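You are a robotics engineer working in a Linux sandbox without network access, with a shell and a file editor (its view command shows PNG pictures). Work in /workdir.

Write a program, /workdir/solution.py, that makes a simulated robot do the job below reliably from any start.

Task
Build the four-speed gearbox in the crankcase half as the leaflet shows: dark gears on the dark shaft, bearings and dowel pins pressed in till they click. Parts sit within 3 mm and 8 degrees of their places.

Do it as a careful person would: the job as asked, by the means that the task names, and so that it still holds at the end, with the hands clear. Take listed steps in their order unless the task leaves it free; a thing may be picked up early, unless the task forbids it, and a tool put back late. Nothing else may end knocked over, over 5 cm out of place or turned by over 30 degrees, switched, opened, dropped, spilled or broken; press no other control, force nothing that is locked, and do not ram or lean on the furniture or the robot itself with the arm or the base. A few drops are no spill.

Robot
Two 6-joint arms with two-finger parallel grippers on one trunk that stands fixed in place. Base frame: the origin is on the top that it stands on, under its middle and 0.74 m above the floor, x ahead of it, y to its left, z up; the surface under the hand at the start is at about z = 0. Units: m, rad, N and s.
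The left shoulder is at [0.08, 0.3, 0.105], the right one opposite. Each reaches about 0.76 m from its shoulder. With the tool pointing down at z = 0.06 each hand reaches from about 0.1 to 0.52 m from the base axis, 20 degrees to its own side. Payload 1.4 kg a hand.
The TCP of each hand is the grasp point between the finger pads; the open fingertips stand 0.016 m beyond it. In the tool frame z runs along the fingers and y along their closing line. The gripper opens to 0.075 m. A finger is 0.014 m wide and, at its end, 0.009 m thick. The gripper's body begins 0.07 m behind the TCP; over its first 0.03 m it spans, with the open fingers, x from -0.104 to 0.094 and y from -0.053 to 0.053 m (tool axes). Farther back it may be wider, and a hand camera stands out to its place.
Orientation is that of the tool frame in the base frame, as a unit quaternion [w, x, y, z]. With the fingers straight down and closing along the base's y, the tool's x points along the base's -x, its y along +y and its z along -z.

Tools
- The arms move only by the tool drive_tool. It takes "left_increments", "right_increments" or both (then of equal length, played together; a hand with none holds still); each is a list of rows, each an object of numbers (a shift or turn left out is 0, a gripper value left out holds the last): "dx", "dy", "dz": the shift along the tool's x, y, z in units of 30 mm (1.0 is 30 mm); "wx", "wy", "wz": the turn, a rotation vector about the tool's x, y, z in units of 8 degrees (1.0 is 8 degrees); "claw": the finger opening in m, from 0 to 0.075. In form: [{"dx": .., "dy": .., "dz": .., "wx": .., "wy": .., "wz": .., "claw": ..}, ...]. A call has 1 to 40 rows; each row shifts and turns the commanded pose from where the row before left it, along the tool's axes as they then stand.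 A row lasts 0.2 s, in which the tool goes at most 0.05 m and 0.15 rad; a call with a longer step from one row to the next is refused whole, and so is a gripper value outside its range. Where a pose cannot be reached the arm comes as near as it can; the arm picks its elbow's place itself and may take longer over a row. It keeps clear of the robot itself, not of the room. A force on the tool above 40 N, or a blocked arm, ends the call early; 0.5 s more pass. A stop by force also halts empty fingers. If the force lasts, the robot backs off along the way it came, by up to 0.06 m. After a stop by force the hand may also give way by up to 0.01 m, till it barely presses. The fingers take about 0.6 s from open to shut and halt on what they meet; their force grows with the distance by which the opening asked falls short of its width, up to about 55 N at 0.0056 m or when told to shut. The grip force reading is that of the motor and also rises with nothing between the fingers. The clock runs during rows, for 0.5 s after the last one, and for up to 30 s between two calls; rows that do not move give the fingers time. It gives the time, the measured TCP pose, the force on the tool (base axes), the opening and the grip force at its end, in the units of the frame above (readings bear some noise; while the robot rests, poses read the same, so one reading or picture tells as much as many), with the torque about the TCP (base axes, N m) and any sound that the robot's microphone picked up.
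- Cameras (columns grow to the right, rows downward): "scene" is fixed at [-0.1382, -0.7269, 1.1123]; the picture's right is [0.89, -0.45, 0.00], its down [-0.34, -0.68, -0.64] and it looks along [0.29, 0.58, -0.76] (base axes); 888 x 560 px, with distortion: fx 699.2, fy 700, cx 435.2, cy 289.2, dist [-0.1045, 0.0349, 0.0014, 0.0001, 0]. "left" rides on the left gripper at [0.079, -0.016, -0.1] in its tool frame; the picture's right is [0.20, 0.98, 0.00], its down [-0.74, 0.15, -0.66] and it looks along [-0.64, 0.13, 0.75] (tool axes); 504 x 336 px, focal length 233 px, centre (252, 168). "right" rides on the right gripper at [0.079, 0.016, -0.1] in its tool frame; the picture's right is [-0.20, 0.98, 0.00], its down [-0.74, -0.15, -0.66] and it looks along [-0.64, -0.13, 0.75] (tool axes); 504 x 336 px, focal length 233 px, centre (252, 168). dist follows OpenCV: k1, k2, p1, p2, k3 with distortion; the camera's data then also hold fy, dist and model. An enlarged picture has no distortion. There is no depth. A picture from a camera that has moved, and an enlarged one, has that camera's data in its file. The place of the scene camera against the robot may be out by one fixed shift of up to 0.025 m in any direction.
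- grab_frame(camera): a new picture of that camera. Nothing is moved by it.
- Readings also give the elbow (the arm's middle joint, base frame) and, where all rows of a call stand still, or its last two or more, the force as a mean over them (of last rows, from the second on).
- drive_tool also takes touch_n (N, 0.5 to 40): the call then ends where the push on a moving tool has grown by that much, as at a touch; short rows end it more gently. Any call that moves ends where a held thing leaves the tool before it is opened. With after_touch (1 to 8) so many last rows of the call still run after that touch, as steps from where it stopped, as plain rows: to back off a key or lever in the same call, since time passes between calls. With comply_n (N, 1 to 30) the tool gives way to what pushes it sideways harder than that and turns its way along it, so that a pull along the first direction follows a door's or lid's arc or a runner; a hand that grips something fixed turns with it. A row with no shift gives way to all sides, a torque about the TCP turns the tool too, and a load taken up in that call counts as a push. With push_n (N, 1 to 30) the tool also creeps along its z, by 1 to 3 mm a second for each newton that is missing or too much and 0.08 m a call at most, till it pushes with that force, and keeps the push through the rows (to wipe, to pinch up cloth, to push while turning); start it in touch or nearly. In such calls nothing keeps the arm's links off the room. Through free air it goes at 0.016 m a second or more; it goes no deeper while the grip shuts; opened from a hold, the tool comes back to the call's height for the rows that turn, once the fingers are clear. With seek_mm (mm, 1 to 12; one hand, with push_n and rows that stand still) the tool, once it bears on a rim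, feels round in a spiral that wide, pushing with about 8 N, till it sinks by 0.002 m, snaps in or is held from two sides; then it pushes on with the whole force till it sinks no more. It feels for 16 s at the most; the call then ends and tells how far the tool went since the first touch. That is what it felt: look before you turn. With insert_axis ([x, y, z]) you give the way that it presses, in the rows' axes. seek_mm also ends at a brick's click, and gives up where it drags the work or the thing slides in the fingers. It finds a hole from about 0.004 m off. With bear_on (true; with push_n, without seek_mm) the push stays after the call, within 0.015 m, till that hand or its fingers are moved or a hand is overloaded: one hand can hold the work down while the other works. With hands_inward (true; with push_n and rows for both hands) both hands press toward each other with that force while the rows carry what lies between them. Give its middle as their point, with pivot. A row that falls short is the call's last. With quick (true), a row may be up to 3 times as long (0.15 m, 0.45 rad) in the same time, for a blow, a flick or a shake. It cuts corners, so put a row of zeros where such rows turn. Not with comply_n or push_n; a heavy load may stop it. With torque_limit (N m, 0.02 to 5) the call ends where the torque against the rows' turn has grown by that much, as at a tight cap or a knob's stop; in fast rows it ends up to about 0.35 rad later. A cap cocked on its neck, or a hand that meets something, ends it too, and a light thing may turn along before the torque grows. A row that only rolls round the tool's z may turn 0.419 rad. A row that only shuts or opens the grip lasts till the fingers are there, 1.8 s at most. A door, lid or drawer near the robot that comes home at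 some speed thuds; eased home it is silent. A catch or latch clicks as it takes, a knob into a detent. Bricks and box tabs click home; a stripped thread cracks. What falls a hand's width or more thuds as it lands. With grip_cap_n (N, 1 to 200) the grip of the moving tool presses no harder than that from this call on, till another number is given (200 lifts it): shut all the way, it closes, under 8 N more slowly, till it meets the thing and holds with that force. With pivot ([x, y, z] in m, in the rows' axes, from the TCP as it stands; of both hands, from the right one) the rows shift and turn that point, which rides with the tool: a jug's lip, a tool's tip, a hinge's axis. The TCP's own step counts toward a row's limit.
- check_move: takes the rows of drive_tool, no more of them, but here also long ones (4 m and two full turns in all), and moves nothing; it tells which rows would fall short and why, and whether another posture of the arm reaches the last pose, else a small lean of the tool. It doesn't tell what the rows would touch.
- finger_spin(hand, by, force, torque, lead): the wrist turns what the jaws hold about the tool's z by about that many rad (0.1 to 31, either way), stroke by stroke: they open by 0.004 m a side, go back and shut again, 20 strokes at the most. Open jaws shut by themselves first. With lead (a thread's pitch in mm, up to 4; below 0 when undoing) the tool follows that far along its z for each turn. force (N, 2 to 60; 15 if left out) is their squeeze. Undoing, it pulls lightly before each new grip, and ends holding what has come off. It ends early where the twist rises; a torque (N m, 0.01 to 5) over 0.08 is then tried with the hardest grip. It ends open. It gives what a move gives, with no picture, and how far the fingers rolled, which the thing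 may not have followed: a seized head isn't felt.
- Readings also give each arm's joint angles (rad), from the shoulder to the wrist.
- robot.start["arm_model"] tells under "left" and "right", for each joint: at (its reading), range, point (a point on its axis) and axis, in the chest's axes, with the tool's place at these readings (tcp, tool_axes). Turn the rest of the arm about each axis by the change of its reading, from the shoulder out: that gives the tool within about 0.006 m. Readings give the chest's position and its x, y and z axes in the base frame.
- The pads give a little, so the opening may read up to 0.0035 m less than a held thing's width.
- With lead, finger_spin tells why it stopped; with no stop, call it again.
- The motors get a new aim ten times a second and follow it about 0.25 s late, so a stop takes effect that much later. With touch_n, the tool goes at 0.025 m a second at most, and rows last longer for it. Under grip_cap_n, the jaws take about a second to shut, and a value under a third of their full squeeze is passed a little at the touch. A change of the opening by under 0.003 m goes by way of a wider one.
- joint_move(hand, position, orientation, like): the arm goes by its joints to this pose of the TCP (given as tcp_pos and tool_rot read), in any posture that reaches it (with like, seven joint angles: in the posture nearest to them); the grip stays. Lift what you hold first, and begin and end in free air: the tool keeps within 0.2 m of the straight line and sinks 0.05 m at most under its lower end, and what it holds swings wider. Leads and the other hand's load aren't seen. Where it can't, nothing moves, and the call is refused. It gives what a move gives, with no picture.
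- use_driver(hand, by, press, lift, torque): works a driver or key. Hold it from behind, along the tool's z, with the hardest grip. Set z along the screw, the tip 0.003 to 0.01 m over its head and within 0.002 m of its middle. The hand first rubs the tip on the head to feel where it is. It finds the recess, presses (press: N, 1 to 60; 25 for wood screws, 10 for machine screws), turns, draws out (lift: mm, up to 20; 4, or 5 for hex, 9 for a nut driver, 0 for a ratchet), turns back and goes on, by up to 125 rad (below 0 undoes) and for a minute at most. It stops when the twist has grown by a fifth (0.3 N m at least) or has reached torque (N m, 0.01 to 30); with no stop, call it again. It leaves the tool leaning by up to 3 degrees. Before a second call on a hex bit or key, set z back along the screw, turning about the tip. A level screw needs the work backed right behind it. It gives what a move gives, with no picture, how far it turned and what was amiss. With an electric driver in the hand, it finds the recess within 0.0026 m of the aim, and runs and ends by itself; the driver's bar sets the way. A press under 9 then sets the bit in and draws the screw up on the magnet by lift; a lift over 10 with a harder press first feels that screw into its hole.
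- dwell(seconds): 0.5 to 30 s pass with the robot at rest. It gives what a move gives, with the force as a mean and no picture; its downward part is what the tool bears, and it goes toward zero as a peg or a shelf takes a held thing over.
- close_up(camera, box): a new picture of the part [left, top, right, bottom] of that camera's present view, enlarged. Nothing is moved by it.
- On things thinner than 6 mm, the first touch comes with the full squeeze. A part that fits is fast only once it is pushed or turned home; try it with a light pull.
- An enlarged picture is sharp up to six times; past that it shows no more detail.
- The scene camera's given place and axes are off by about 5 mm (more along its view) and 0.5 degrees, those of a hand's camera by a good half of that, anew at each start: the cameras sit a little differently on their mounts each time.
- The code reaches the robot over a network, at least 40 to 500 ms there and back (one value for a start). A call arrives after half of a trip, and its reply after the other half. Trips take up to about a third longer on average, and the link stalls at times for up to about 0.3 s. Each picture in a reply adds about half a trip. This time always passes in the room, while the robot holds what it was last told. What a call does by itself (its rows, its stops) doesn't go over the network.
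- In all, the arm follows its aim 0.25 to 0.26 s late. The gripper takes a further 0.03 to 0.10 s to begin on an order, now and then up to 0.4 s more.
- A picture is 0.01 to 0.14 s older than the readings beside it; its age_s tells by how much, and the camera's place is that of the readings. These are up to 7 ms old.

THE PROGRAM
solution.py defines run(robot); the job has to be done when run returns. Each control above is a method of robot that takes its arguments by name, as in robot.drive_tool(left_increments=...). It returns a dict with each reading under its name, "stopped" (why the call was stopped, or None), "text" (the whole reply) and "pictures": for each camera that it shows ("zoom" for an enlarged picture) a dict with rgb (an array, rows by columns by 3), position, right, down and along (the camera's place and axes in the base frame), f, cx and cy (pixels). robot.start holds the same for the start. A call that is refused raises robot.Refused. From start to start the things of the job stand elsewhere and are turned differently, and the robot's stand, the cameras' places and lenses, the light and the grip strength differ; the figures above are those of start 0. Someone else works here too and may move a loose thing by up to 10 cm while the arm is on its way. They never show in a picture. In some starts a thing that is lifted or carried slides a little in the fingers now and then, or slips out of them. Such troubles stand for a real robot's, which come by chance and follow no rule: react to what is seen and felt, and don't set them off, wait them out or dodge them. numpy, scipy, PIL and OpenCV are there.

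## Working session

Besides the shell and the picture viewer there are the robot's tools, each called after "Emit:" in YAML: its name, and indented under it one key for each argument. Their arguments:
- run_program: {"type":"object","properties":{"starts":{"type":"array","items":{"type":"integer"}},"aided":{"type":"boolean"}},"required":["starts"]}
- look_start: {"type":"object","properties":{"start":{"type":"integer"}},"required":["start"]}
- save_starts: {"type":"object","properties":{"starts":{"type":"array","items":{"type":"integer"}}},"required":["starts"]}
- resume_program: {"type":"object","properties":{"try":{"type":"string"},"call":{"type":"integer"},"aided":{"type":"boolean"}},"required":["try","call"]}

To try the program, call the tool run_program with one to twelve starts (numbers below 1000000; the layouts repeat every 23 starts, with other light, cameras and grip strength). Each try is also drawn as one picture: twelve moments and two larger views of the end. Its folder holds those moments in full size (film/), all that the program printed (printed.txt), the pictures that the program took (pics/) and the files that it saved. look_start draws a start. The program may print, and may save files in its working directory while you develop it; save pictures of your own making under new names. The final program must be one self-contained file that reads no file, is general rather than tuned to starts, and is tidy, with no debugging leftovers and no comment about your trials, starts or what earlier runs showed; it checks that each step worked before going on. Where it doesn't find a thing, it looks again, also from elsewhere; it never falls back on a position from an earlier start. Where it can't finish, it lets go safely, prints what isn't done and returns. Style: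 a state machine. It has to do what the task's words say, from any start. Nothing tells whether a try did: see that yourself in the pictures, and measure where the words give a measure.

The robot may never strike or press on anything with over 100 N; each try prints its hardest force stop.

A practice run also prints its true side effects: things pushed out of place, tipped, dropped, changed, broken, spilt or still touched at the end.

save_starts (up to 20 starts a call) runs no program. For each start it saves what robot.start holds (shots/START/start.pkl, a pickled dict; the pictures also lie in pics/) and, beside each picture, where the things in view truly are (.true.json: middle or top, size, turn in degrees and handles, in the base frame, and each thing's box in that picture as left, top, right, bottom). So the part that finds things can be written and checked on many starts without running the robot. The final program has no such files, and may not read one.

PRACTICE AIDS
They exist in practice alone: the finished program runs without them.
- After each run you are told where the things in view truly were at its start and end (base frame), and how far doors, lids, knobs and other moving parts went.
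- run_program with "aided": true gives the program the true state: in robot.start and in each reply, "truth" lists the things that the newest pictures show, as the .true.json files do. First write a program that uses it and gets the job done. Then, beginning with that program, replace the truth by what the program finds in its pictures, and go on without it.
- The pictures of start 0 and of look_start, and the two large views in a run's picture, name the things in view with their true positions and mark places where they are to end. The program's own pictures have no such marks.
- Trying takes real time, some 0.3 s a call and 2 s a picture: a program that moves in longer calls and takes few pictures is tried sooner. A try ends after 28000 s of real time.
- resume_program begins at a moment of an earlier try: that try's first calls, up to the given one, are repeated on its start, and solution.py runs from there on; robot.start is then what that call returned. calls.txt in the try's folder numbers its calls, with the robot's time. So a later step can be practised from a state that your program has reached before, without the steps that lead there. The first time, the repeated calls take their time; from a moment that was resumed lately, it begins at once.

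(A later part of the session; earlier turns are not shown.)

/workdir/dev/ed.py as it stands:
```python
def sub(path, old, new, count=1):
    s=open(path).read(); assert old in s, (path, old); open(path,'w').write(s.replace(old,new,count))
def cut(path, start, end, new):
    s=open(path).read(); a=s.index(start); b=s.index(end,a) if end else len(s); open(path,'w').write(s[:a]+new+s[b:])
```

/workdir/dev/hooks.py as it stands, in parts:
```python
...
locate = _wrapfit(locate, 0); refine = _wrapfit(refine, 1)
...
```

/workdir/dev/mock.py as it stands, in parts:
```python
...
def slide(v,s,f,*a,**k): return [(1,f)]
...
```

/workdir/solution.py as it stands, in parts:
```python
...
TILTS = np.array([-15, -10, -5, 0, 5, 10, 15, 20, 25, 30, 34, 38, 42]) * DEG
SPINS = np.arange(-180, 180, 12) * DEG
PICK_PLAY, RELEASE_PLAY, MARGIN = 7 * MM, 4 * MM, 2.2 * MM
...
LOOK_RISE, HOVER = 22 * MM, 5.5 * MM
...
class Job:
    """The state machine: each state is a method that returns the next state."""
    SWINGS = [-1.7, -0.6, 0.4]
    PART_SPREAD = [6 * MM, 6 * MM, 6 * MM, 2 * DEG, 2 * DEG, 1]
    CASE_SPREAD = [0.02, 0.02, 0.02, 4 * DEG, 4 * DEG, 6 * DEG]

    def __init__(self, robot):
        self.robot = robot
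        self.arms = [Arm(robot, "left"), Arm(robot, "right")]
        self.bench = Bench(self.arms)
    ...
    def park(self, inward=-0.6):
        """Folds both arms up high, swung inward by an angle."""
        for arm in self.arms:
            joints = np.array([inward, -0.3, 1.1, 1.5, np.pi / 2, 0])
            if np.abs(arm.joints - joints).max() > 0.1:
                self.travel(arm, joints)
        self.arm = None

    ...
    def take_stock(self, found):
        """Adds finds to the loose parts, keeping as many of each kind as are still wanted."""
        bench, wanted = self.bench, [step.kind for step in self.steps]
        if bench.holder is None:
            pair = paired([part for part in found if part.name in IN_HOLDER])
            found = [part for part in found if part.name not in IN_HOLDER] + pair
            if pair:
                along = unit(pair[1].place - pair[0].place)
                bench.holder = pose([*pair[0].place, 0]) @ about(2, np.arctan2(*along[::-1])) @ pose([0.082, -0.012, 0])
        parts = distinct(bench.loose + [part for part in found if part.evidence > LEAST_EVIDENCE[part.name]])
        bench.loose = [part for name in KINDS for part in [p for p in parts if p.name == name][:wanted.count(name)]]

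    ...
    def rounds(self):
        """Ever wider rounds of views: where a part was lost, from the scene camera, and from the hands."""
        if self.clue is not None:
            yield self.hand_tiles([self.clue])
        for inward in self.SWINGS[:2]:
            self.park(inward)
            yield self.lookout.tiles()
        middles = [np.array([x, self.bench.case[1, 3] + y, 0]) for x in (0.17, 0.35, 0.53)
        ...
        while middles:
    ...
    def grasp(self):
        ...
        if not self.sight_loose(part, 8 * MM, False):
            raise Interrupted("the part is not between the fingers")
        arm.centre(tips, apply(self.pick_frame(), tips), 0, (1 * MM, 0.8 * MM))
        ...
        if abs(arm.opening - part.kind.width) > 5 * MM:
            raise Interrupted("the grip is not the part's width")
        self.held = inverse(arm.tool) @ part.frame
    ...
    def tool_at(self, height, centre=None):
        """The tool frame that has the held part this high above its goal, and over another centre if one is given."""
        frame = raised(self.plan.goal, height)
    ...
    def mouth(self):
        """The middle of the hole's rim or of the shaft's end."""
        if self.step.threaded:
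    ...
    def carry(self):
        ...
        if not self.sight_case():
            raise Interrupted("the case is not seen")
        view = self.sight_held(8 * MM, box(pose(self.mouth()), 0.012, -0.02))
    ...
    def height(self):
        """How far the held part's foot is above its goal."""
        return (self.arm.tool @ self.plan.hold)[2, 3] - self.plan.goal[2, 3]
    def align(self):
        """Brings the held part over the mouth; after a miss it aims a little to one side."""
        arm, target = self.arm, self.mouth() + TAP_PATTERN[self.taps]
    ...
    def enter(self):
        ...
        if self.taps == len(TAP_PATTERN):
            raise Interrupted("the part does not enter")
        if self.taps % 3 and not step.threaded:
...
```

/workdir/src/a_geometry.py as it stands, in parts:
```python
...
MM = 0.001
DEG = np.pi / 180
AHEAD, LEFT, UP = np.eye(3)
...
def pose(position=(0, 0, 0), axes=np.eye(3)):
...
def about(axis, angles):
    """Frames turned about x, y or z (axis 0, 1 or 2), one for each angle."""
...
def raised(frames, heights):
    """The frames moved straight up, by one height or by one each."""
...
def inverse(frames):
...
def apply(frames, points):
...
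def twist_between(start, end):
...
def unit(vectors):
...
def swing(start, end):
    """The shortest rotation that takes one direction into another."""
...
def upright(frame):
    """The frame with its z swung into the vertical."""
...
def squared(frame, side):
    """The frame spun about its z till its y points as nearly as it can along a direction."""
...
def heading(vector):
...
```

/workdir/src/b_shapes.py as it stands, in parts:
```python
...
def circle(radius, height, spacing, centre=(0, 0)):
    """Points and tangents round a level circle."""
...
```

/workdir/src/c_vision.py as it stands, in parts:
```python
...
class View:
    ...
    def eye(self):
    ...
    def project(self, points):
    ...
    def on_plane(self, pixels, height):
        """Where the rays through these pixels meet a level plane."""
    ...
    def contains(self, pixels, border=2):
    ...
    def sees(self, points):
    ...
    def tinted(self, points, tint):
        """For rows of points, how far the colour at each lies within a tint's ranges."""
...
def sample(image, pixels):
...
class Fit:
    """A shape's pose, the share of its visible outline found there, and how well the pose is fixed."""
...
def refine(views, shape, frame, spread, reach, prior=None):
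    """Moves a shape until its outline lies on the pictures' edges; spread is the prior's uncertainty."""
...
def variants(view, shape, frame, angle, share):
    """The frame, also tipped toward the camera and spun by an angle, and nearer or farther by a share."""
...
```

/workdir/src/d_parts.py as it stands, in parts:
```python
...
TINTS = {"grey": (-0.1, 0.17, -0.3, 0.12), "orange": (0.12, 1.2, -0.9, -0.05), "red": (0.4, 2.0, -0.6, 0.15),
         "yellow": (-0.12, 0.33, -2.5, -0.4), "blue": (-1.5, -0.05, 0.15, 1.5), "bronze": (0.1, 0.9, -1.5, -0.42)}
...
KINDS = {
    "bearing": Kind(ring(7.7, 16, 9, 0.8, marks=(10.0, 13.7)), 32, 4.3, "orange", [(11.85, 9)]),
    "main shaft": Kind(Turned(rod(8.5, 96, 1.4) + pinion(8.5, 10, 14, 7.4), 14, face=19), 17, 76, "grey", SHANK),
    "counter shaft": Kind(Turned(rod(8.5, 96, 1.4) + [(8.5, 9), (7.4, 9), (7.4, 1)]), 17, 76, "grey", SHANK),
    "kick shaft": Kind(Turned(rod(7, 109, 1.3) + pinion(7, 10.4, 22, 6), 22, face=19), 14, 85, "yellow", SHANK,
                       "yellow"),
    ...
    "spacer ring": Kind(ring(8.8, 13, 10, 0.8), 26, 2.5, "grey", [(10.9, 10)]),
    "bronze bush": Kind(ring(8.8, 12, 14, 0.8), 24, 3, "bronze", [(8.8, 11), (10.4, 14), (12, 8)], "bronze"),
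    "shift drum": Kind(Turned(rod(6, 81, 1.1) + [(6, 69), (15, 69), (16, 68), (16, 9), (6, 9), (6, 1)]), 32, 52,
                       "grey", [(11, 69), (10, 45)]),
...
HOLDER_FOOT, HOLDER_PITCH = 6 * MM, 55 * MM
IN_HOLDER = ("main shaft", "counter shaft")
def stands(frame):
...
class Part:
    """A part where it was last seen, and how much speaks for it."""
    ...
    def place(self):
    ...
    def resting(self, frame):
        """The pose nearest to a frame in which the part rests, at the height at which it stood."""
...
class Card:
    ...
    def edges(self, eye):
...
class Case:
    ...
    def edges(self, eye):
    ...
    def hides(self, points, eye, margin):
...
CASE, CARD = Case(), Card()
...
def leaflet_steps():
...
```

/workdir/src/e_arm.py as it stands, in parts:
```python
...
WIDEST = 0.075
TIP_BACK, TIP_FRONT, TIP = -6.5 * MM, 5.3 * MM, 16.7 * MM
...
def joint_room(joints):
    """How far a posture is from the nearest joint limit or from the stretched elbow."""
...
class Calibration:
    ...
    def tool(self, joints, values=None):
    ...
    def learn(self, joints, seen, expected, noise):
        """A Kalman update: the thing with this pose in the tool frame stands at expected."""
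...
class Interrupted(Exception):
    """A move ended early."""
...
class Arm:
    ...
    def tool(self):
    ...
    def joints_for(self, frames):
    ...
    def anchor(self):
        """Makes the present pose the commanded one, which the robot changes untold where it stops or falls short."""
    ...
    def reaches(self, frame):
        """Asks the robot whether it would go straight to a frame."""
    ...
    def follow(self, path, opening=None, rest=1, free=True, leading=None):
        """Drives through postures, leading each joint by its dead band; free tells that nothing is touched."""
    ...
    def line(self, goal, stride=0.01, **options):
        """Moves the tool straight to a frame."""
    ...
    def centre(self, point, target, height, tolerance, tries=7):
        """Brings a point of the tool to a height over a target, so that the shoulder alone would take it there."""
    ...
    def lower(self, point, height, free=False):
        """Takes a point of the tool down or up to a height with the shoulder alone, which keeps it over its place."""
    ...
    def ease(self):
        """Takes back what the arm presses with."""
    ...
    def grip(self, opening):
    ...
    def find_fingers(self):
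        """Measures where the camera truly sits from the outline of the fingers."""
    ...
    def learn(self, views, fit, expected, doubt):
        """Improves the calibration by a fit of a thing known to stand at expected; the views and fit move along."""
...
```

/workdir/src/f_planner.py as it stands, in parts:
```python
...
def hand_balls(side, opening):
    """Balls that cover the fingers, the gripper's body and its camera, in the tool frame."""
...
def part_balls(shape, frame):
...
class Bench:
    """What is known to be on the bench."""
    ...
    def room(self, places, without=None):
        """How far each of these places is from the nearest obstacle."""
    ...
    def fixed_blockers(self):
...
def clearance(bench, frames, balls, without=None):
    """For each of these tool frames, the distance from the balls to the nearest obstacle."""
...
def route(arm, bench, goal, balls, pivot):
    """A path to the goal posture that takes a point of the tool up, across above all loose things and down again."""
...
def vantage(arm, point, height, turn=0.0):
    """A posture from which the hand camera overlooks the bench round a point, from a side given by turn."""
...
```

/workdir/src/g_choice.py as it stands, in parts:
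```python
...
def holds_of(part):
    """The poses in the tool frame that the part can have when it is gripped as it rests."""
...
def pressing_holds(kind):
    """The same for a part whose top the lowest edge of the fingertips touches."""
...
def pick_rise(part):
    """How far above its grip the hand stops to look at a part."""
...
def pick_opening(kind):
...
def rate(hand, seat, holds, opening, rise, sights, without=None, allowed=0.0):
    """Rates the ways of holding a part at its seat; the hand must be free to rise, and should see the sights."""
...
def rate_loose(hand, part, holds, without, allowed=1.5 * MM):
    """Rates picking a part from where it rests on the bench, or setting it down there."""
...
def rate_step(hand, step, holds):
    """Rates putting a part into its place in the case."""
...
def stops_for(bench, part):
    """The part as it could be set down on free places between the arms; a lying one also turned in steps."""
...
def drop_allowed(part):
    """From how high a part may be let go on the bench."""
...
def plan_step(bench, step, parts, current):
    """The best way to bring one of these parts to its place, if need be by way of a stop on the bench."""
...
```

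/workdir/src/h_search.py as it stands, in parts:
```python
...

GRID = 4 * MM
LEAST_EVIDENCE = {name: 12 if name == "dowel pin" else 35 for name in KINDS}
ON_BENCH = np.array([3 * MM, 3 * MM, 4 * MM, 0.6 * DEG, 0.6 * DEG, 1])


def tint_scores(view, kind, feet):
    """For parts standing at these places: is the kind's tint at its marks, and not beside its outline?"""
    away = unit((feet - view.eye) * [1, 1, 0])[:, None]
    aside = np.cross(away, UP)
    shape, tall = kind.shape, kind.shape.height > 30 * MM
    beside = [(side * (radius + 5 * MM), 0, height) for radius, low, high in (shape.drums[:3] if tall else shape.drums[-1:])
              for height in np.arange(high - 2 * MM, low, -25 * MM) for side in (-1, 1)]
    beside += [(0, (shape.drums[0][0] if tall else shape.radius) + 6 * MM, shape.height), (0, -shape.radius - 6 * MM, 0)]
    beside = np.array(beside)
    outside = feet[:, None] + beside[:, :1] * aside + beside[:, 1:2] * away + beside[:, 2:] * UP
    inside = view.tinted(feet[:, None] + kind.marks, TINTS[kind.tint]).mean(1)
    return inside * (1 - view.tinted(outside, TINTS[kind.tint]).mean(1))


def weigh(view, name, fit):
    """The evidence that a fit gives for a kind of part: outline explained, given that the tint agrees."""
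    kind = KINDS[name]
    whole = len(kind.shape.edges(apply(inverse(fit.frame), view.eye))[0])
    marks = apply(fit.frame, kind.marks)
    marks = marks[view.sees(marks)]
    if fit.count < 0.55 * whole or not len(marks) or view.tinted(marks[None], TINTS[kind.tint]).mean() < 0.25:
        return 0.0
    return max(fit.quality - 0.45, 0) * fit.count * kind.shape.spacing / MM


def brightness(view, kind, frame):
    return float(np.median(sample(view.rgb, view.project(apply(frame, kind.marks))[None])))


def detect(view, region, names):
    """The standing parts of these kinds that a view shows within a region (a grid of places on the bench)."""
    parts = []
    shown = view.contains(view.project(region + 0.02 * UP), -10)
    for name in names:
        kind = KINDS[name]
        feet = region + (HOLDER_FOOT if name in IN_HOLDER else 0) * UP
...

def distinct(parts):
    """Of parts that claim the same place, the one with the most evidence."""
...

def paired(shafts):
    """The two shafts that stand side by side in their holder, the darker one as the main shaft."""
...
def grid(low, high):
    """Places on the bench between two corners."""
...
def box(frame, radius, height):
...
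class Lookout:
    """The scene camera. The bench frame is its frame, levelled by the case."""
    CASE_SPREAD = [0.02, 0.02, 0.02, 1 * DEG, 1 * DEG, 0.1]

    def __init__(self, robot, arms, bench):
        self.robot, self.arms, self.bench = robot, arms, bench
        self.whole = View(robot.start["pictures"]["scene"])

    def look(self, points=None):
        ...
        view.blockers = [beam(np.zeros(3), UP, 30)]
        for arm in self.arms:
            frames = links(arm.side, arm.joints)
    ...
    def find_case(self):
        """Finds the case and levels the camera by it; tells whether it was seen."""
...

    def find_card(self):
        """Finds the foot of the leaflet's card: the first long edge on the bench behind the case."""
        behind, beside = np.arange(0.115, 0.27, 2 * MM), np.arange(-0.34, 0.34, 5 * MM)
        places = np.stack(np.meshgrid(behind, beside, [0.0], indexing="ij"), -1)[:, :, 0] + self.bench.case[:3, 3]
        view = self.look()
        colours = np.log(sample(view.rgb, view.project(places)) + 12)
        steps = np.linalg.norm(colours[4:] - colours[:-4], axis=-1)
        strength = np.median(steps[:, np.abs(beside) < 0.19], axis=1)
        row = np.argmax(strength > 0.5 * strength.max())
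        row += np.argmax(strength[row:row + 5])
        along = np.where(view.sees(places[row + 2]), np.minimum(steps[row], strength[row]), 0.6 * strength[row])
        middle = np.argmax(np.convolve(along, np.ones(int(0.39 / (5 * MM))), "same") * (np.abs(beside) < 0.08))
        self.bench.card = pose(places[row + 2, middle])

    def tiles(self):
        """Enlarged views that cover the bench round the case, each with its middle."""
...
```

```bash
cd /workdir; python3 - <<'E'
import sys; sys.path.insert(0,'dev')
from ed import *
p='src/h_search.py'
cut(p,'GRID = 4','def distinct(','''GRID = 4 * MM
LEAST_EVIDENCE = {name: 12 if name == "dowel pin" else 35 for name in KINDS}
STANDING_SPREAD = [3 * MM, 3 * MM, 4 * MM, 0.6 * DEG, 0.6 * DEG, 1]
LYING_SPREAD = [4 * MM, 6 * MM, 8 * MM, 8 * DEG, 1 * DEG, 1]


def tint_marks(view, kind, frame):
    """The points of a part at which the view should show a tint, in the part's frame, and that tint."""
    if not stands(frame):
        return np.outer([0.2, 0.4, 0.6, 0.8], kind.shape.height * UP), TINTS[kind.flank]
    hidden = kind.shape.hides(kind.marks, apply(inverse(frame), view.eye), -0.3 * MM)
    return kind.marks if kind.tall or hidden.all() else kind.marks[~hidden], TINTS[kind.tint]


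def tint_scores(view, kind, stance, places):
    """For parts in a stance at these places: is the kind's tint at its marks, and not beside its outline?"""
    shape, axis, feet = kind.shape, stance[:3, 2], places + stance[:3, 3]
    aside = unit(np.cross(feet - view.eye, axis))[:, None]
    away = np.cross(axis, aside)
    drums = shape.drums[:3] if kind.tall else shape.drums[-1:]
    beside = [(side * (radius + 5 * MM), 0, height) for radius, low, high in drums
              for height in np.arange(high - 2 * MM, low, -25 * MM) for side in (-1, 1)]
    if stands(stance):
        beside += [(0, drums[0][0] + 6 * MM, shape.height), (0, -shape.radius - 6 * MM, 0)]
    else:
        beside += [(0, 0, shape.height + 9 * MM), (0, 0, -9 * MM)]
    beside = np.array(beside)
    outside = feet[:, None] + beside[:, :1] * aside + beside[:, 1:2] * away + beside[:, 2:] * axis
    marks, tint = tint_marks(view, kind, pose(places.mean(0)) @ stance)
    return view.tinted(places[:, None] + apply(stance, marks), tint).mean(1) * (1 - view.tinted(outside, tint).mean(1))


def outline_evidence(shape, fit):
    return max(fit.quality - 0.45, 0) * fit.count * shape.spacing / MM


def weigh(view, kind, fit):
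    """The evidence that a fit gives for a kind of part: outline explained, given that the tint agrees."""
    whole = len(kind.shape.edges(apply(inverse(fit.frame), view.eye))[0])
    marks, tint = tint_marks(view, kind, fit.frame)
    marks = apply(fit.frame, marks)
    marks = marks[view.sees(marks)]
    if fit.count < 0.55 * whole or not len(marks) or view.tinted(marks[None], tint).mean() < 0.25:
        return 0.0
    return outline_evidence(kind.shape, fit)


def slewed(part, angles):
    """The part's frame, turned on the bench about its middle."""
    return list(pose(part.place) @ about(2, np.array(angles)) @ pose(-part.place) @ part.frame)


def examine(view, part):
    """The part as the view shows it near where it is supposed to rest."""
    if part.standing:
        fit = locate(view, part.shape, part.frame, STANDING_SPREAD, 8 * MM, 2, level=True)
    else:
        fit = locate(view, part.shape, part.frame, LYING_SPREAD, 12 * MM, 3, True, slewed(part, np.arange(-8, 9, 2) * DEG))
    origin = view.on_plane(view.project(fit.frame[:3, 3]), part.frame[2, 3])
    brightness = np.median(sample(view.rgb, view.project(apply(fit.frame, part.kind.marks))[None]))
    return Part(part.name, part.resting(pose(origin, fit.frame[:3, :3])), weigh(view, part.kind, fit), float(brightness))


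def rivals(part, names):
    """What else a part might be: one that lies the other way round, or a ring or gear of much the same size."""
    if part.kind.tall:
        return [] if part.standing else [Part(part.name, *slewed(part, [np.pi]))]
    return [Part(name, part.frame) for name in names if name != part.name and part.standing
            and not KINDS[name].tall and abs(KINDS[name].shape.radius - part.shape.radius) < 5 * MM]


def suspects(view, region, name, stances):
    """Where in a region (a grid of places on the bench) the tints suggest a part in one of these stances."""
    kind, shown = KINDS[name], view.contains(view.project(region + 0.02 * UP), -10)
    if not shown.any():
        return []
    scores = np.zeros((len(stances), *shown.shape), np.float32)
    for layer, stance in zip(scores, stances):
        layer[shown] = np.concatenate([tint_scores(view, kind, stance, places)
                                       for places in np.array_split(region[shown], min(4, shown.sum()))])
        layer[:] = 0.5 * layer + 0.5 * cv2.blur(layer, (3, 3))
    best = scores.max(0)
    peaks = np.argwhere((best >= cv2.dilate(best, np.ones((7, 7)))) & (best > 0.2))
    parts = [Part(name, pose(region[i, j]) @ stances[scores[:, i, j].argmax()], best[i, j]) for i, j in peaks]
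    return [part for part in distinct(parts, 0.3) if view.sees(apply(part.frame, [0.8 * part.shape.height * UP]))[0]][:8]


def detect(view, region, names, known, fallen=False):
    """The parts of these kinds that a view shows in a region; a find may turn out to be of another known kind."""
    finds = []
    for name in names:
        stances = [[pose(HOLDER_FOOT * UP * (name in IN_HOLDER and not fallen))]]
        if fallen:
            stances.append(about(2, np.arange(0, 360, 12) * DEG) @ KINDS[name].lying)
        finds += [examine(view, part) for choices in stances for part in suspects(view, region, name, choices)]
    finds = [find for find in finds if find.evidence > 0.5 * LEAST_EVIDENCE[find.name]]
    finds += [examine(view, rival) for find in distinct(finds) for rival in rivals(find, known)]
    return distinct([find for find in finds if find.evidence > LEAST_EVIDENCE[find.name]])


''')
cut(p,'def distinct(','def paired(','''def distinct(parts, share=1.0):
    """Of parts that claim the same place, the one with the most evidence; share scales the room that each takes."""
    kept = []
    for part in sorted(parts, key=lambda part: -part.evidence):
        if all(np.linalg.norm(part.place - other.place) > share * (part.shape.radius + other.shape.radius)
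               for other in kept):
            kept.append(part)
    return kept


''')
cut(p,'    def __init__(self, robot, arms, bench):','        self.whole = View','''    def __init__(self, robot, bench):
        self.robot, self.bench = robot, bench
''')
sub(p,'for arm in self.arms:','for arm in self.bench.arms:')
cut(p,'    def find_card(self):','    def tiles(self):','''    def find_card(self):
        """Finds the leaflet's card behind the case; tells whether it was seen."""
        view = self.look()
        starts = [pose(self.bench.case[:3, 3] + [x, y, 0]) for x in (0.15, 0.185, 0.22) for y in np.linspace(-0.06, 0.06, 5)]
        hits = sorted((hit for frame in starts for hit in slide(view, CARD, frame, 0.025, 3, level=True)),
                      key=lambda hit: -hit[0])
        fits = [refine([view], CARD, frame, self.CARD_SPREAD, reach) for _, frame in hits[:10] for reach in (4, 8)]
        fit = max(fits, key=lambda fit: fit.quality, default=Fit(starts[0]))
        self.bench.card = upright(raised(fit.frame, -fit.frame[2, 3]))
        return fit.quality > 0.6

''')
sub(p,'''1 * DEG, 1 * DEG, 0.1]
''','''1 * DEG, 1 * DEG, 0.1]
    CARD_SPREAD = [0.02, 0.02, 3 * MM, 0.6 * DEG, 1 * DEG, 2 * DEG]
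''')
E
cat > src/i_hand.py <<'E'
# ---------------------------------------------------------------- a hand at work

class Hand(Arm):
    """An arm that knows the bench: it finds its way there, measures things with its camera and may hold a part."""
    CASE_SPREAD = [0.02, 0.02, 0.02, 4 * DEG, 4 * DEG, 6 * DEG]

    def __init__(self, robot, name, bench):
        self.bench, self.barred = bench, []
        self.part = self.carried = None
        super().__init__(robot, name)

    @property
    def hold(self):
        return squared(self.carried, LEFT)

    @property
    def holding(self):
        return self.part is not None and self.opening > 4 * MM

    def send(self, rows):
        super().send(rows)
        if self.part is not None and not self.holding:
            raise Interrupted("the part has slipped out")

    def take(self, part):
        self.part, self.carried, self.load = part, inverse(self.tool) @ part.frame, part.kind.weight

    def part_with(self):
        """Counts the part as no longer held, and gives it with the pose that it had in the fingers."""
        part, part.frame = self.part, self.tool @ self.carried
        self.part, self.carried, self.load = None, None, 0.0
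        return part

    def let_go(self, rise):
        """Opens the fingers a little and lifts them off the part."""
        self.part_with()
        self.ease()
        self.grip(self.opening + 2 * RELEASE_PLAY + 2 * MM)
        self.line(raised(self.tool, rise), stride=0.008)

    def balls(self, opening=None):
        balls = hand_balls(self.side, max(self.opening, opening or 0))
        return balls if self.part is None else np.vstack([balls, part_balls(self.part.shape, self.carried)])

    def travel(self, joints, opening=None):
        pivot = TIP * UP if self.part is None else self.carried[:3, 3]
        self.follow(route(self, self.bench, joints, self.balls(opening), pivot), opening, rest=2)

    def overlook(self, point, turn=0.0):
        """Goes where the camera overlooks the bench round a point."""
        near_case = np.linalg.norm((point - self.bench.case[:3, 3])[:2]) < 0.25
        self.travel(vantage(self, point, 0.18 if near_case else 0.15, turn), WIDEST)

    def view(self, points, without=None):
        view = self.look(points)
        view.blockers += self.bench.blockers(without)
        if self.part is not None and without is not self.part:
            view.blockers.append((self.part.shape, self.tool @ self.carried))
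        return view

    def sight_case(self, radius=0.012):
        """Corrects the calibration by a look at the case; tells whether it was seen."""
        case = self.bench.case
        view = self.view(box(case @ pose(CASE.middle), 0.08 + radius, 0))
        view.blockers = [blocker for blocker in view.blockers if blocker[0] is not CASE]
        fit = locate(view, CASE, case, self.CASE_SPREAD, radius)
        if fit.quality < 0.7:
            wider = locate(view, CASE, case, self.CASE_SPREAD, 1.5 * radius, 6,
                           starts=variants(view, CASE, case, 4 * DEG, 0.05))
            fit = max(fit, wider, key=lambda fit: fit.quality)
        if fit.quality < 0.56 or fit.count < 100:
            return False
        self.learn([view], fit, case, [0.2 * MM] * 3 + [0.1 * DEG] * 3)
        return True

    def sight_loose(self, part, first):
        """Looks at a part on the bench and corrects its place and the calibration; gives the view if it is seen."""
        radius, spread = (0.025, [6 * MM] * 3 + [2 * DEG] * 2) if first else (7 * MM, [1.5 * MM] * 3 + [0.7 * DEG] * 2)
        view = self.view(box(part.frame, part.shape.radius + radius, part.shape.height), part)
        starts = slewed(part, np.arange(-6, 7, 2) * DEG) if first and not part.standing else None
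        fit = locate(view, part.shape, part.frame, [*spread, 1], radius, starts=starts)
        if fit.quality < 0.5 or fit.count < 25:
            return None
        expected = part.resting(fit.frame)
        if part.standing:
            unmoved = first and np.linalg.norm((expected - part.frame)[:2, 3]) < 0.015
            sway = 2 * DEG if part.frame[2, 3] > 0 else 0.4 * DEG
            expected[:2, 3], doubt = part.frame[:2, 3], [3 * MM if unmoved else 1] * 2 + [0.5 * MM, sway, sway, 10]
        else:
            turn = twist_between(expected, Part(part.name, expected).seat)[5]
            expected, fit.frame, doubt = expected @ about(2, turn), fit.frame @ about(2, turn), [0.7 * MM, 1, 1, 10, DEG, 10]
            fit.information = adjoint(turn).T @ fit.information @ adjoint(turn)
        self.learn([view], fit, expected, doubt)
        part.frame, part.evidence = part.resting(fit.frame), outline_evidence(part.shape, fit)
        return view

    def sight_held(self, points=()):
        """Measures how the part sits in the fingers, in which it may have slid; gives the view."""
        part = self.part
        view = self.view([*box(self.tool @ self.carried, part.shape.radius + 8 * MM, part.shape.height), *points], part)
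        frame = self.tool @ self.carried
        fit = locate(view, part.shape, frame, [3 * MM] * 3 + [4 * DEG] * 2 + [1], 8 * MM)
        if fit.quality < 0.62:
            swung = self.tool @ pose(TIP * UP) @ about(1, np.arange(-24, 25, 6) * DEG) @ pose(-TIP * UP) @ self.carried
            wider = locate(view, part.shape, frame, [8 * MM] * 3 + [12 * DEG] * 2 + [1], 15 * MM, 5, starts=list(swung))
            fit = wider if wider.quality > fit.quality + 0.08 else fit
        if fit.quality < 0.48 or fit.count < 25:
            raise Interrupted("the part is not seen in the fingers")
        self.carried = inverse(self.tool) @ fit.frame
        view.blockers.append((part.shape, fit.frame))
        return view

    def sight_built(self, part, reach):
        """The pose of a part in the case, which may sit up to reach above its place; None if it is not seen."""
        view = self.view(box(part.frame, part.shape.radius + 8 * MM, part.shape.height + reach), part)
        starts = list(raised(part.frame, np.arange(0, reach + MM, 8 * MM)))
        fit = locate(view, part.shape, part.frame, [2 * MM, 2 * MM, 6 * MM + reach / 4, 3 * DEG, 3 * DEG, 1], 7 * MM,
                     starts=starts)
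        if fit.quality < 0.45 or fit.count < 25:
            return None
        if part.name.endswith(("shaft", "drum")) and fit.frame[2, 3] < part.frame[2, 3] + 3 * MM:
            measure_lean(view, part)
            return part.frame
        return fit.frame


def adjoint(spin):
    """Takes a twist from the axes of a frame spun about its z into those of the frame before."""
    return np.kron(np.eye(2), about(2, spin)[:3, :3])


def measure_lean(view, part):
    """Measures how a tall part leans whose foot sits in the case."""
    blockers = view.blockers
    view.blockers = [blocker for blocker in blockers if blocker[1] is not part.frame]
    foot, top = part.frame[:3, 3], part.shape.height * UP

    def pinned(frame):
        return pose(foot, swing(frame[:3, 2], unit(apply(frame, top) - foot)) @ frame[:3, :3])
    spread = [0.3 * MM, 0.3 * MM, 0.7 * MM, 3 * DEG, 3 * DEG, 1]
    fits = [refine([view], part.shape, pinned(frame), spread, 4, part.frame)
            for _, frame in slide(view, part.shape, part.frame, 6 * MM, 3)]
    view.blockers = blockers
    fit = max(fits, key=lambda fit: fit.quality, default=Fit(part.frame))
    if fit.quality > 0.5 and fit.count >= 25:
        part.frame = pinned(fit.frame)
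E
cat > src/j_job.py <<'E'
# ---------------------------------------------------------------- the job

class State(Enum):
    SURVEY = auto()
    SEARCH = auto()
    CHOOSE = auto()
    APPROACH = auto()
    GRASP = auto()
    CARRY = auto()
    ALIGN = auto()
    ENTER = auto()
    INSERT = auto()
    RELEASE = auto()
    PRESS = auto()
    CHECK = auto()
    SET_DOWN = auto()
    INSPECT = auto()
    STRAIGHTEN = auto()
    RECOVER = auto()
    RETIRE = auto()
    DONE = auto()


class Job:
    """The state machine: each state is a method that returns the next state."""
    SWINGS = [-1.7, -0.6, 0.4]
    TAPS = [radius * MM * np.array([np.cos(2.4 * tap), np.sin(2.4 * tap), 0])
            for tap, radius in enumerate([0, 0, 1.2, 1.4, 1.6, 1.8, 2.0, 2.3, 2.6, 2.9, 3.2, 3.5])]
    PATIENCE = 14

    def __init__(self, robot):
        self.robot, self.bench = robot, Bench()
        self.hands = self.bench.arms = [Hand(robot, name, self.bench) for name in ("left", "right")]
        self.lookout = Lookout(robot, self.bench)
        self.steps, self.placed, self.refuted, self.faults = leaflet_steps(), [], [], []
        self.hand = self.plan = self.goal = self.clue = self.unseen = self.askew = self.broken_off = None
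        self.tries = self.taps = self.presses = 0
        self.short, self.sure = 0.0, False

    def run(self):
        state = State.SURVEY
        while state is not State.DONE:
            try:
                state = getattr(self, state.name.lower())()
            except (Interrupted, self.robot.Refused):
                self.tries += 1
                self.broken_off = self.broken_off if state is State.RECOVER else state
                state = State.RECOVER if self.tries < 2 * self.PATIENCE else State.DONE
        for fault in [f"{step.kind} ({step.hole}) is not in place" for step in self.steps] + self.faults:
            print(f"Not done: {fault}.")

    @property
    def step(self):
        return self.steps[0]

    # ---- the two arms

    def park(self, inward=-0.6):
        """Folds both arms up high, swung inward by an angle."""
        joints = np.array([inward, -0.3, 1.1, 1.5, np.pi / 2, 0])
        for hand in sorted(self.hands, key=lambda hand: hand is not self.hand):
            if np.abs(hand.joints - joints).max() > 0.1:
                self.hand = hand
                hand.travel(joints)
        self.hand = None

    def use(self, hand):
        """Makes this the working hand; on its first use it takes its bearings from the case."""
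        if hand is not self.hand:
            if self.hand is not None:
                self.park()
            self.hand = hand
        if hand.calibration.learnt_at is None:
            hand.overlook(apply(self.bench.case, CASE.middle))
            hand.find_fingers()
            hand.sight_case(0.05)
            hand.sight_case()

    # ---- finding things

    def wanted(self):
        return [step.kind for step in self.steps]

    def missing(self):
        found = [part.name for part in self.bench.loose]
        return [name for name in KINDS if found.count(name) < self.wanted().count(name)]

    def take_stock(self, finds):
        """Adds finds to the loose parts, keeping as many of each kind as are still wanted."""
        bench = self.bench
        finds = [find for find in finds if not any(
            find.name == part.name and np.linalg.norm(find.place - part.place) < 0.01 and find.evidence < 1.2 * part.evidence
            for part in self.refuted)]
        shafts = [part for part in finds + bench.loose if part.name in IN_HOLDER and part.standing]
        if all(name in self.missing() for name in IN_HOLDER):
            pair = paired(shafts)
            finds = [find for find in finds if find not in shafts] + pair
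            if pair:
                bench.holder = pose(pair[0].place) @ about(2, heading(pair[1].place - pair[0].place)) @ pose([0.082, -0.012, 0])
        parts = distinct(bench.loose + finds)
        bench.loose = [part for name in KINDS for part in [p for p in parts if p.name == name][:self.wanted().count(name)]]

    def hand_tiles(self, middle, turn=0.0):
        """The view from the nearer hand over a place, with that place."""
        self.use(min(self.hands, key=lambda hand: np.linalg.norm(middle - hand.foot[:3, 3]) - 0.12 * (hand is self.hand)))
        self.hand.overlook(middle, turn)
        view = self.hand.look(box(pose(middle), 0.12, 0.05))
        view.blockers += self.bench.fixed_blockers()
        yield view, middle

    def rounds(self):
        """Ever wider rounds of views: where a part was lost, from the scene camera, and from the hands."""
        if self.clue is not None:
            for turn in (0, 0.9, -0.9):
                yield self.hand_tiles(self.clue, turn)
        for inward in self.SWINGS[:2]:
            self.park(inward)
            yield self.lookout.tiles()
        middles = [np.array([x, self.bench.case[1, 3] + y, 0]) for x in (0.17, 0.35, 0.53)
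                   for y in (-0.36, -0.18, 0, 0.18, 0.36)]
        while middles:
            gains = [np.sum(np.linalg.norm(self.unseen - middle, axis=1) < 0.11) for middle in middles]
            yield self.hand_tiles(middles.pop(int(np.argmax(gains))))

    def survey(self):
        """Finds the case and the card, with the arms swung out of the scene camera's way."""
        for inward in self.SWINGS:
            self.park(inward)
            if self.lookout.find_case() and (self.lookout.find_card() or inward == self.SWINGS[-1]):
                return State.SEARCH
        return State.RETIRE if self.bench.card is None else State.SEARCH

    def search(self):
        """Looks for the parts that are still wanted and not yet known."""
        case = self.bench.case[:3, 3]
        places = grid((0.1, case[1] - 0.45), (0.62, case[1] + 0.42))[::5, ::5].reshape(-1, 3)
        self.unseen = places[self.bench.room(places) > 0.01]
        for views in self.rounds():
            finds = []
            for view, middle in views:
                region, missing = grid(middle - 0.18, middle + 0.18), self.missing()
                finds += detect(view, region, missing, set(self.wanted()), fallen=self.clue is not None)
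                self.unseen = self.unseen[~(view.sees(self.unseen) & view.sees(self.unseen + 0.02 * UP))]
            self.take_stock(finds)
            if not self.missing():
                break
        self.clue = None
        return State.CHOOSE if self.candidates() else State.RETIRE

    def candidates(self):
        return [part for part in self.bench.loose if part.name == self.step.kind]

    # ---- fetching a part

    def choose(self):
        """Picks the part, the hand and the hold for the next step."""
        if not self.steps:
            return State.INSPECT
        self.tries += 1
        if self.tries > self.PATIENCE:
            return State.RETIRE
        if not self.candidates():
            return State.SEARCH
        self.plan = plan_step(self.bench, self.step, self.candidates(), self.hand)
        if self.plan.cost > HOPELESS:
            return State.CHOOSE if self.unbar() else State.RETIRE
        self.use(self.plan.hand)
        return State.APPROACH

    def unbar(self):
        """Forgets which tool poses have failed; tells whether there were any."""
        barred = any(hand.barred for hand in self.hands)
        for hand in self.hands:
            hand.barred = []
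        return barred

    def approach(self):
        """Goes above the part and makes sure that it is there and of the right kind."""
        hand, part = self.hand, self.plan.part
        hand.anchor()
        hand.travel(hand.joints_for(raised(self.plan.pick, pick_rise(part))), pick_opening(part.kind))
        before = Part(part.name, part.frame, part.evidence)
        view = hand.sight_loose(part, first=True)
        others = [] if view is None else [examine(view, rival) for rival in rivals(part, set(self.wanted()))]
        others = [other for other in others if other.evidence > 1.1 * part.evidence]
        if view is None or others:
            self.bench.loose.remove(part)
            self.refuted.append(before)
            self.take_stock(others)
            self.clue = before.place
            return State.SEARCH if self.missing() else State.CHOOSE
        if np.linalg.norm(part.place - before.place) > 0.015:
            return State.CHOOSE
        if not hand.reaches(self.plan.pick):
            raise Interrupted("the robot would be in its own way")
        return State.GRASP

    def grasp(self):
        """Brings the fingers round the part, grips it and lifts it."""
        hand, plan, part = self.hand, self.plan, self.plan.part
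        tips, rise = TIP * UP, pick_rise(part) - 0.014
        hand.line(raised(plan.pick, rise))
        hand.centre(tips, apply(raised(plan.pick, rise), tips), 0, (1.5 * MM, 4 * MM))
        hand.line(raised(plan.pick, 4 * MM), stride=0.007)
        if hand.sight_loose(part, first=False) is None:
            raise Interrupted("the part is not between the fingers")
        hand.centre(tips, apply(plan.pick, tips), 0, (1 * MM, 0.8 * MM))
        hand.grip(0)
        if not -4.5 * MM < hand.opening - part.kind.width < (4.5 if part.shape.teeth else 1.5) * MM:
            raise Interrupted("the grip is not the part's width")
        self.bench.loose.remove(part)
        hand.take(part)
        hand.line(raised(hand.tool, LOOK_RISE), stride=0.006)
        hand.sight_held()
        self.goal, self.taps = None, 0
        return State.CARRY if plan.stop is None else State.SET_DOWN

    def set_down(self):
        """Puts the held part on a free place on the bench, to be gripped anew."""
        hand, part = self.hand, self.hand.part
        options = []
        for stop in [self.plan.stop or part, *stops_for(self.bench, part)]:
            rating = rate_loose(hand, stop, hand.hold[None], part, 0.1)
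            costs = rating.cost[0] + 30 * (rating.short[0] > drop_allowed(stop)) + 5 * (stop is not self.plan.stop)
            options += zip(costs, rating.frames, rating.short[0])
        _, self.goal, short = min(options, key=lambda option: option[0])
        hand.travel(hand.joints_for(self.tool_at(short + LOOK_RISE)))
        hand.sight_held()
        hand.line(self.tool_at(short + 4 * MM), stride=6 * MM)
        hand.line(self.tool_at(short - 3 * MM), stride=2 * MM, free=False)
        self.bench.loose.append(part)
        hand.let_go(pick_rise(part))
        part.frame = Part(part.name, self.goal).resting(part.frame)
        return State.CHOOSE

    # ---- building it in

    def tool_at(self, height, centre=None):
        """The tool frame that has the held part this high above its goal, and over another centre if one is given."""
        frame = raised(self.goal, height)
        if centre is not None:
            frame[:2, 3] = centre[:2]
        return frame @ inverse(self.hand.hold)

    def height(self):
        """How far the held part's foot is above its goal."""
        return (self.hand.tool @ self.hand.carried - self.goal)[2, 3]

    def shaft(self, hole):
        return next(part for part in self.bench.built if part.name == hole + " shaft")

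    def mouth(self):
        """The middle of the hole's rim or of the shaft's end."""
        if self.step.threaded:
            shaft = self.shaft(self.step.hole)
            return apply(shaft.frame, shaft.shape.height * UP)
        return apply(self.goal, self.step.depth * UP)

    def lookout_frame(self):
        """Where the hand stops above the mouth: aside, so as to see a shaft's end or to keep off tall neighbours."""
        hand, frame = self.hand, self.tool_at(self.step.depth + LOOK_RISE)
        if self.step.threaded:
            away = unit((self.mouth() - (frame @ hand.mount)[:3, 3]) * [1, 1, 0])
            shifts = np.outer([1, 0.5, 0], away * (hand.part.shape.radius - 8 * MM))
        else:
            shifts = np.vstack([np.zeros(3), circle(0.01, 0, np.inf)[0]])
        frames = np.array([pose(shift) @ frame for shift in shifts])
        clear = np.minimum(clearance(self.bench, frames, hand.balls()), 8 * MM if self.step.threaded else 0.02)
        return frames[np.argmax(clear + np.minimum(joint_room(hand.joints_for(frames)), 0.02))]

    def carry(self):
        """Takes the part above its place, and measures the case, the hold and the shaft anew."""
        hand, step, hold = self.hand, self.step, self.hand.hold
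        rating = rate_step(hand, step, hold[None])
        turning = 0 if self.goal is None else np.linalg.norm(rating.frames - self.goal, axis=(1, 2))
        spin = np.argmin(rating.cost[0] + 2 * turning)
        if rating.cost[0, spin] > HOPELESS:
            return State.SET_DOWN
        self.goal, self.short = rating.frames[spin], rating.short[0, spin]
        hand.travel(hand.joints_for(self.lookout_frame()))
        if not hand.sight_case():
            raise Interrupted("the case is not seen")
        view = hand.sight_held(box(pose(self.mouth()), 0.012, -0.02))
        if np.linalg.norm(twist_between(hold, hand.hold) * np.repeat([1, 0.04], 3)) > 3 * MM and self.tries < self.PATIENCE:
            self.tries += 0.25
            return State.CARRY
        if step.threaded:
            measure_lean(view, self.shaft(step.hole))
        if np.linalg.norm((apply(hand.tool, hand.hold[:3, 3]) - self.mouth())[:2]) > 5 * MM:
            hand.line(self.tool_at(step.depth + LOOK_RISE - 5 * MM, self.mouth()))
        hand.line(self.tool_at(step.depth + HOVER, self.mouth()), stride=6 * MM)
        return State.ALIGN

    def align(self):
        """Brings the held part over the mouth; after a miss it aims a little to one side."""
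        hand, target = self.hand, self.mouth() + self.TAPS[self.taps]
        hand.centre(hand.hold[:3, 3], target, HOVER, (1.5 * MM, 2.5 * MM))
        for look in range(3):
            if not hand.sight_case():
                raise Interrupted("the case is not seen")
            if look == 0 and self.taps:
                hand.sight_held()
            before = hand.tool
            hand.centre(hand.hold[:3, 3], target, HOVER, (0.6 * MM, 2.5 * MM))
            if np.linalg.norm(twist_between(before, hand.tool)[:3]) < 2 * MM:
                break
        return State.ENTER

    def enter(self):
        """Lowers the part gently and feels whether it goes in."""
        hand, step, foot, mouth = self.hand, self.step, self.hand.hold[:3, 3], self.mouth()
        entered = step.depth - np.clip(0.6 * (step.depth - self.short + MARGIN), 1.7 * MM, 2.5 * MM)
        hand.clicked = False
        hand.lower(foot, mouth[2] - 7 * MM)
        if self.height() > entered and hand.force[2] < 4:
            hand.lower(foot, mouth[2] - 9 * MM)
        if self.height() < entered:
            return State.INSERT
        hand.lower(foot, mouth[2] + HOVER)
        self.taps += 1
        if self.taps == len(self.TAPS):
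            raise Interrupted("the part does not enter")
        if self.taps % 3 and not step.threaded:
            return State.ALIGN
        hand.line(raised(hand.tool, LOOK_RISE - HOVER), stride=6 * MM)
        return State.CARRY

    def insert(self):
        """Takes the part down as far as the hand can follow it."""
        hand, step = self.hand, self.step
        if step.threaded:
            hand.line(self.tool_at(step.depth - 0.016, self.mouth()), stride=4 * MM, free=False)
        if not step.pressed:
            hand.line(self.tool_at(self.short - 2 * MM * (self.short < MM)), stride=5 * MM, free=False)
        elif self.short < 2 * MM:
            hand.press()
        return State.RELEASE

    def count_as_built(self, part, sure):
        part.frame = pose(self.goal[:3, 3], upright(part.frame)[:3, :3])
        self.bench.built.append(part)
        self.sure, self.presses = sure, 0

    def release(self):
        hand, step, part = self.hand, self.step, self.hand.part
        try:
            hand.let_go(max(step.depth - self.height(), 0) + pick_rise(Part(part.name, self.goal)) - 8 * MM)
        finally:
            self.count_as_built(part, hand.clicked or not step.pressed)
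        return State.CHECK if self.sure else State.PRESS

    def fingers_on(self, part, seat, holds, opening, rise, penalties):
        """Takes the hand that is best for it above a part in the case; gives the tool frame for that part's seat."""
        sights = apply(self.bench.case, CASE.rim[0][::20])
        ratings = [rate(hand, seat, holds, opening, rise, sights, part, 3 * MM) for hand in self.hands]
        costs = np.array([rating.cost + penalties + 3 * (hand is not self.hand) for hand, rating in zip(self.hands, ratings)])
        which, hold, spin = np.unravel_index(np.argmin(costs), costs.shape)
        if not np.isfinite(costs.min()):
            raise Interrupted("there is no room for the hand")
        hand, frame = self.hands[which], ratings[which].frames[spin] @ inverse(holds[hold])
        self.use(hand)
        hand.travel(hand.joints_for(raised(frame, rise)), opening)
        if not hand.sight_case():
            hand.barred.append(frame)
            raise Interrupted("the case is not seen")
        return frame

    def press(self):
        """Presses the part home with the fingertips."""
        step, part, tips = self.step, self.bench.built[-1], TIP * UP
        self.presses += 1
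        opening = 0.021 if step.threaded else 0.0 if part.kind.tall else 0.012
        frame = self.fingers_on(part, self.bench.case @ step.spot, pressing_holds(part.kind), opening, step.depth + 0.012,
                                (TILTS[:, None] / (12 * DEG)) ** 2)
        hand = self.hand
        hand.line(raised(frame, step.depth))
        hand.centre(tips, apply(frame, tips), step.depth, (1 * MM, 2.5 * MM))
        hand.clicked = False
        try:
            if step.threaded:
                hand.line(frame, stride=5 * MM, free=False)
            else:
                hand.lower(tips, apply(frame, tips)[2])
            hand.press()
        finally:
            self.sure = self.sure or hand.clicked
        hand.line(raised(frame, step.depth + 5 * MM))
        hand.line(raised(frame, step.depth + 0.025), opening=part.kind.width + 0.012, rest=2)
        return State.CHECK

    def check(self):
        """Looks whether the part is home, if need be from other sides too."""
        hand, step, part = self.hand, self.step, self.bench.built[-1]
        clicked, seen = step.pressed and self.sure, None
        for turn in (None, 0.6, -0.6):
            if turn is not None:
                hand.overlook(part.place, turn)
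            seen = hand.sight_built(part, step.depth) if hand.sight_case() else None
            if seen is not None or clicked:
                break
        if seen is None and not self.sure:
            self.clue = self.bench.built.pop().place
            return State.SEARCH
        high = seen is not None and (seen - part.frame)[2, 3] > 3 * MM
        if not clicked and (high or step.pressed):
            if self.presses < 3:
                return State.PRESS
            if high:
                return State.RETIRE
            self.faults.append(f"{step.kind} ({step.hole}) sits in place but was not heard to click")
        self.placed.append((self.steps.pop(0), part))
        self.tries, self.presses = 0, 0
        self.unbar()
        return State.CHOOSE

    # ---- finishing

    def inspect(self):
        """Looks whether the two stacks, the kick shaft and the drum stand straight."""
        self.use(self.hand or self.hands[0])
        hand, offsets = self.hand, []
        hand.overlook(apply(self.bench.case, CASE.middle), 0.5 * (-1) ** self.presses)
        if not hand.sight_case():
            raise Interrupted("the case is not seen")
        for step, part in self.placed:
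            if part.name in ("bronze bush", "kick shaft", "shift drum"):
                seen, seat = hand.sight_built(part, 0), self.bench.case @ step.spot
                if seen is not None:
                    offsets.append(((apply(seen, part.shape.middle) - seat[:3, 3]) * [1, 1, 0], part, seat))
        self.askew = max(offsets, key=lambda entry: np.linalg.norm(entry[0]), default=None)
        if self.askew is None or np.linalg.norm(self.askew[0]) < (1.6 if self.presses < 3 else 2.6) * MM:
            return State.RETIRE
        if self.presses < 6:
            return State.STRAIGHTEN
        self.faults.append(f"{self.askew[1].name} stands askew")
        return State.RETIRE

    def straighten(self):
        """Grips a leaning part across its lean, brings it upright and lets go."""
        (offset, part, seat), tips = self.askew, TIP * UP
        self.presses += 1
        across = np.cos(heading(seat[:2, 0]) + SPINS - heading(offset)) ** 2
        frame = self.fingers_on(part, seat, holds_of(part), pick_opening(part.kind), pick_rise(part),
                                6 * across + ((TILTS[:, None] - 8 * DEG) / (18 * DEG)) ** 2)
        hand = self.hand
        hand.line(raised(frame, pick_rise(part) - 0.014))
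        hand.centre(tips, apply(frame, tips), pick_rise(part) - 0.014, (1.5 * MM, 4 * MM))
        hand.line(raised(frame, 2 * MM), stride=0.007)
        hand.sight_case()
        hand.centre(tips, apply(frame, tips), 2 * MM, (0.6 * MM, 1.5 * MM))
        hand.grip(0)
        hand.centre(tips, apply(frame, tips), 2 * MM, (0.6 * MM, 5 * MM), tries=2)
        hand.grip(pick_opening(part.kind))
        hand.line(raised(frame, pick_rise(part)), stride=0.007)
        return State.INSPECT

    def recover(self):
        """Frees the hand after a move was broken off, and goes on from what it still holds."""
        hand, state = self.hand, self.broken_off
        if hand is None:
            return State.SURVEY if self.bench.card is None else State.CHOOSE
        with suppress(Interrupted):
            hand.send([{}])
        if hand.part is not None and not hand.holding:
            part = hand.part_with()
            if state in (State.ALIGN, State.ENTER, State.INSERT):
                self.count_as_built(part, False)
            else:
                self.clue = part.place
        elif state in (State.APPROACH, State.GRASP) and hand.part is None:
            hand.barred.append(self.plan.pick)
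        elif hand.holding and self.goal is not None:
            hand.barred.append(self.tool_at(0))
        if not hand.holding:
            hand.grip(hand.opening + 2 * RELEASE_PLAY if hand.opening > 4 * MM else 0.024)
        if hand.tool[2, 3] < 0.15:
            with suppress(Interrupted):
                hand.line(raised(hand.tool, min(0.15 - hand.tool[2, 3], 0.03)), stride=6 * MM)
        hand.anchor()
        self.taps = 0
        if hand.holding:
            again = self.plan.stop is None and state is not State.SET_DOWN and len(hand.barred) % 3 and self.tries < self.PATIENCE
            return State.CARRY if again or self.goal is None and self.plan.stop is None else State.SET_DOWN
        if state is State.RETIRE or self.tries > self.PATIENCE:
            return State.RETIRE
        if self.bench.card is None:
            return State.SURVEY
        return State.CHECK if len(self.bench.built) > len(self.placed) else State.CHOOSE

    def retire(self):
        self.park()
        return State.DONE


def run(robot):
    Job(robot).run()
E
cat dev/g7.py | head -30
```

```text
from g3 import *
from g6 import NT
from data import zooms
class G(Turned):
    def tooth_flanks(self):
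        pitch, flanks = 2 * np.pi / self.teeth, [];p=self.p
        for tooth in range(self.teeth):
            for side in (-1, 1):
                ends = [(self.radius - 3.0 * MM, p['w0']), (self.radius, p['w1'])]
                flanks.append(polyline([(radius * np.cos((tooth + side * share) * pitch),radius * np.sin((tooth + side * share) * pitch), self.face) for radius, share in ends], self.spacing))
        return joined(flanks)
def gear(N,p):
    c=p['c'];tip=.75*N+1.5;G.p=p
    prof=[(p['b'],15-c),(p['b']+c,15),(p['h']-c,15),(p['s'],p['zs']),(p['s'],p['f'])]
    if N>20: prof+=[(p['m'],p['f'])]
    return G(prof+[(tip,p['f']),(tip,0)],teeth=N,face=p['f'])
for nm,N in NT.items():
    par=dict(b=8.8,h=12.2,s=12.4,zs=14,c=.8,f=10,m=15.2,w0=.38,w1=.09);S=gear(N,par);vs=[];Fs=[]
    for z in zooms(nm):
        v=loadv(z['file']);t=z['t'];F=pose([*t['centre'][:2],0])
        f=locate(v,S,F,[.015,.015,.008,.06,.06,1],.03,[F@turn([0,0,2*np.pi/S.teeth*i/4]) for i in (1,2,3)],4)
        if f.quality>.5: vs.append(v);Fs.append(f.frame)
    ba(vs,Fs,lambda p,e:gear(N,p).edges(e),par,['h','s','zs','c','m','w0','w1'],[2,2,1.5,1.2,1.2,1.2,1.2],[.015,.015,.008,.06,.06,1],psig=1)
```

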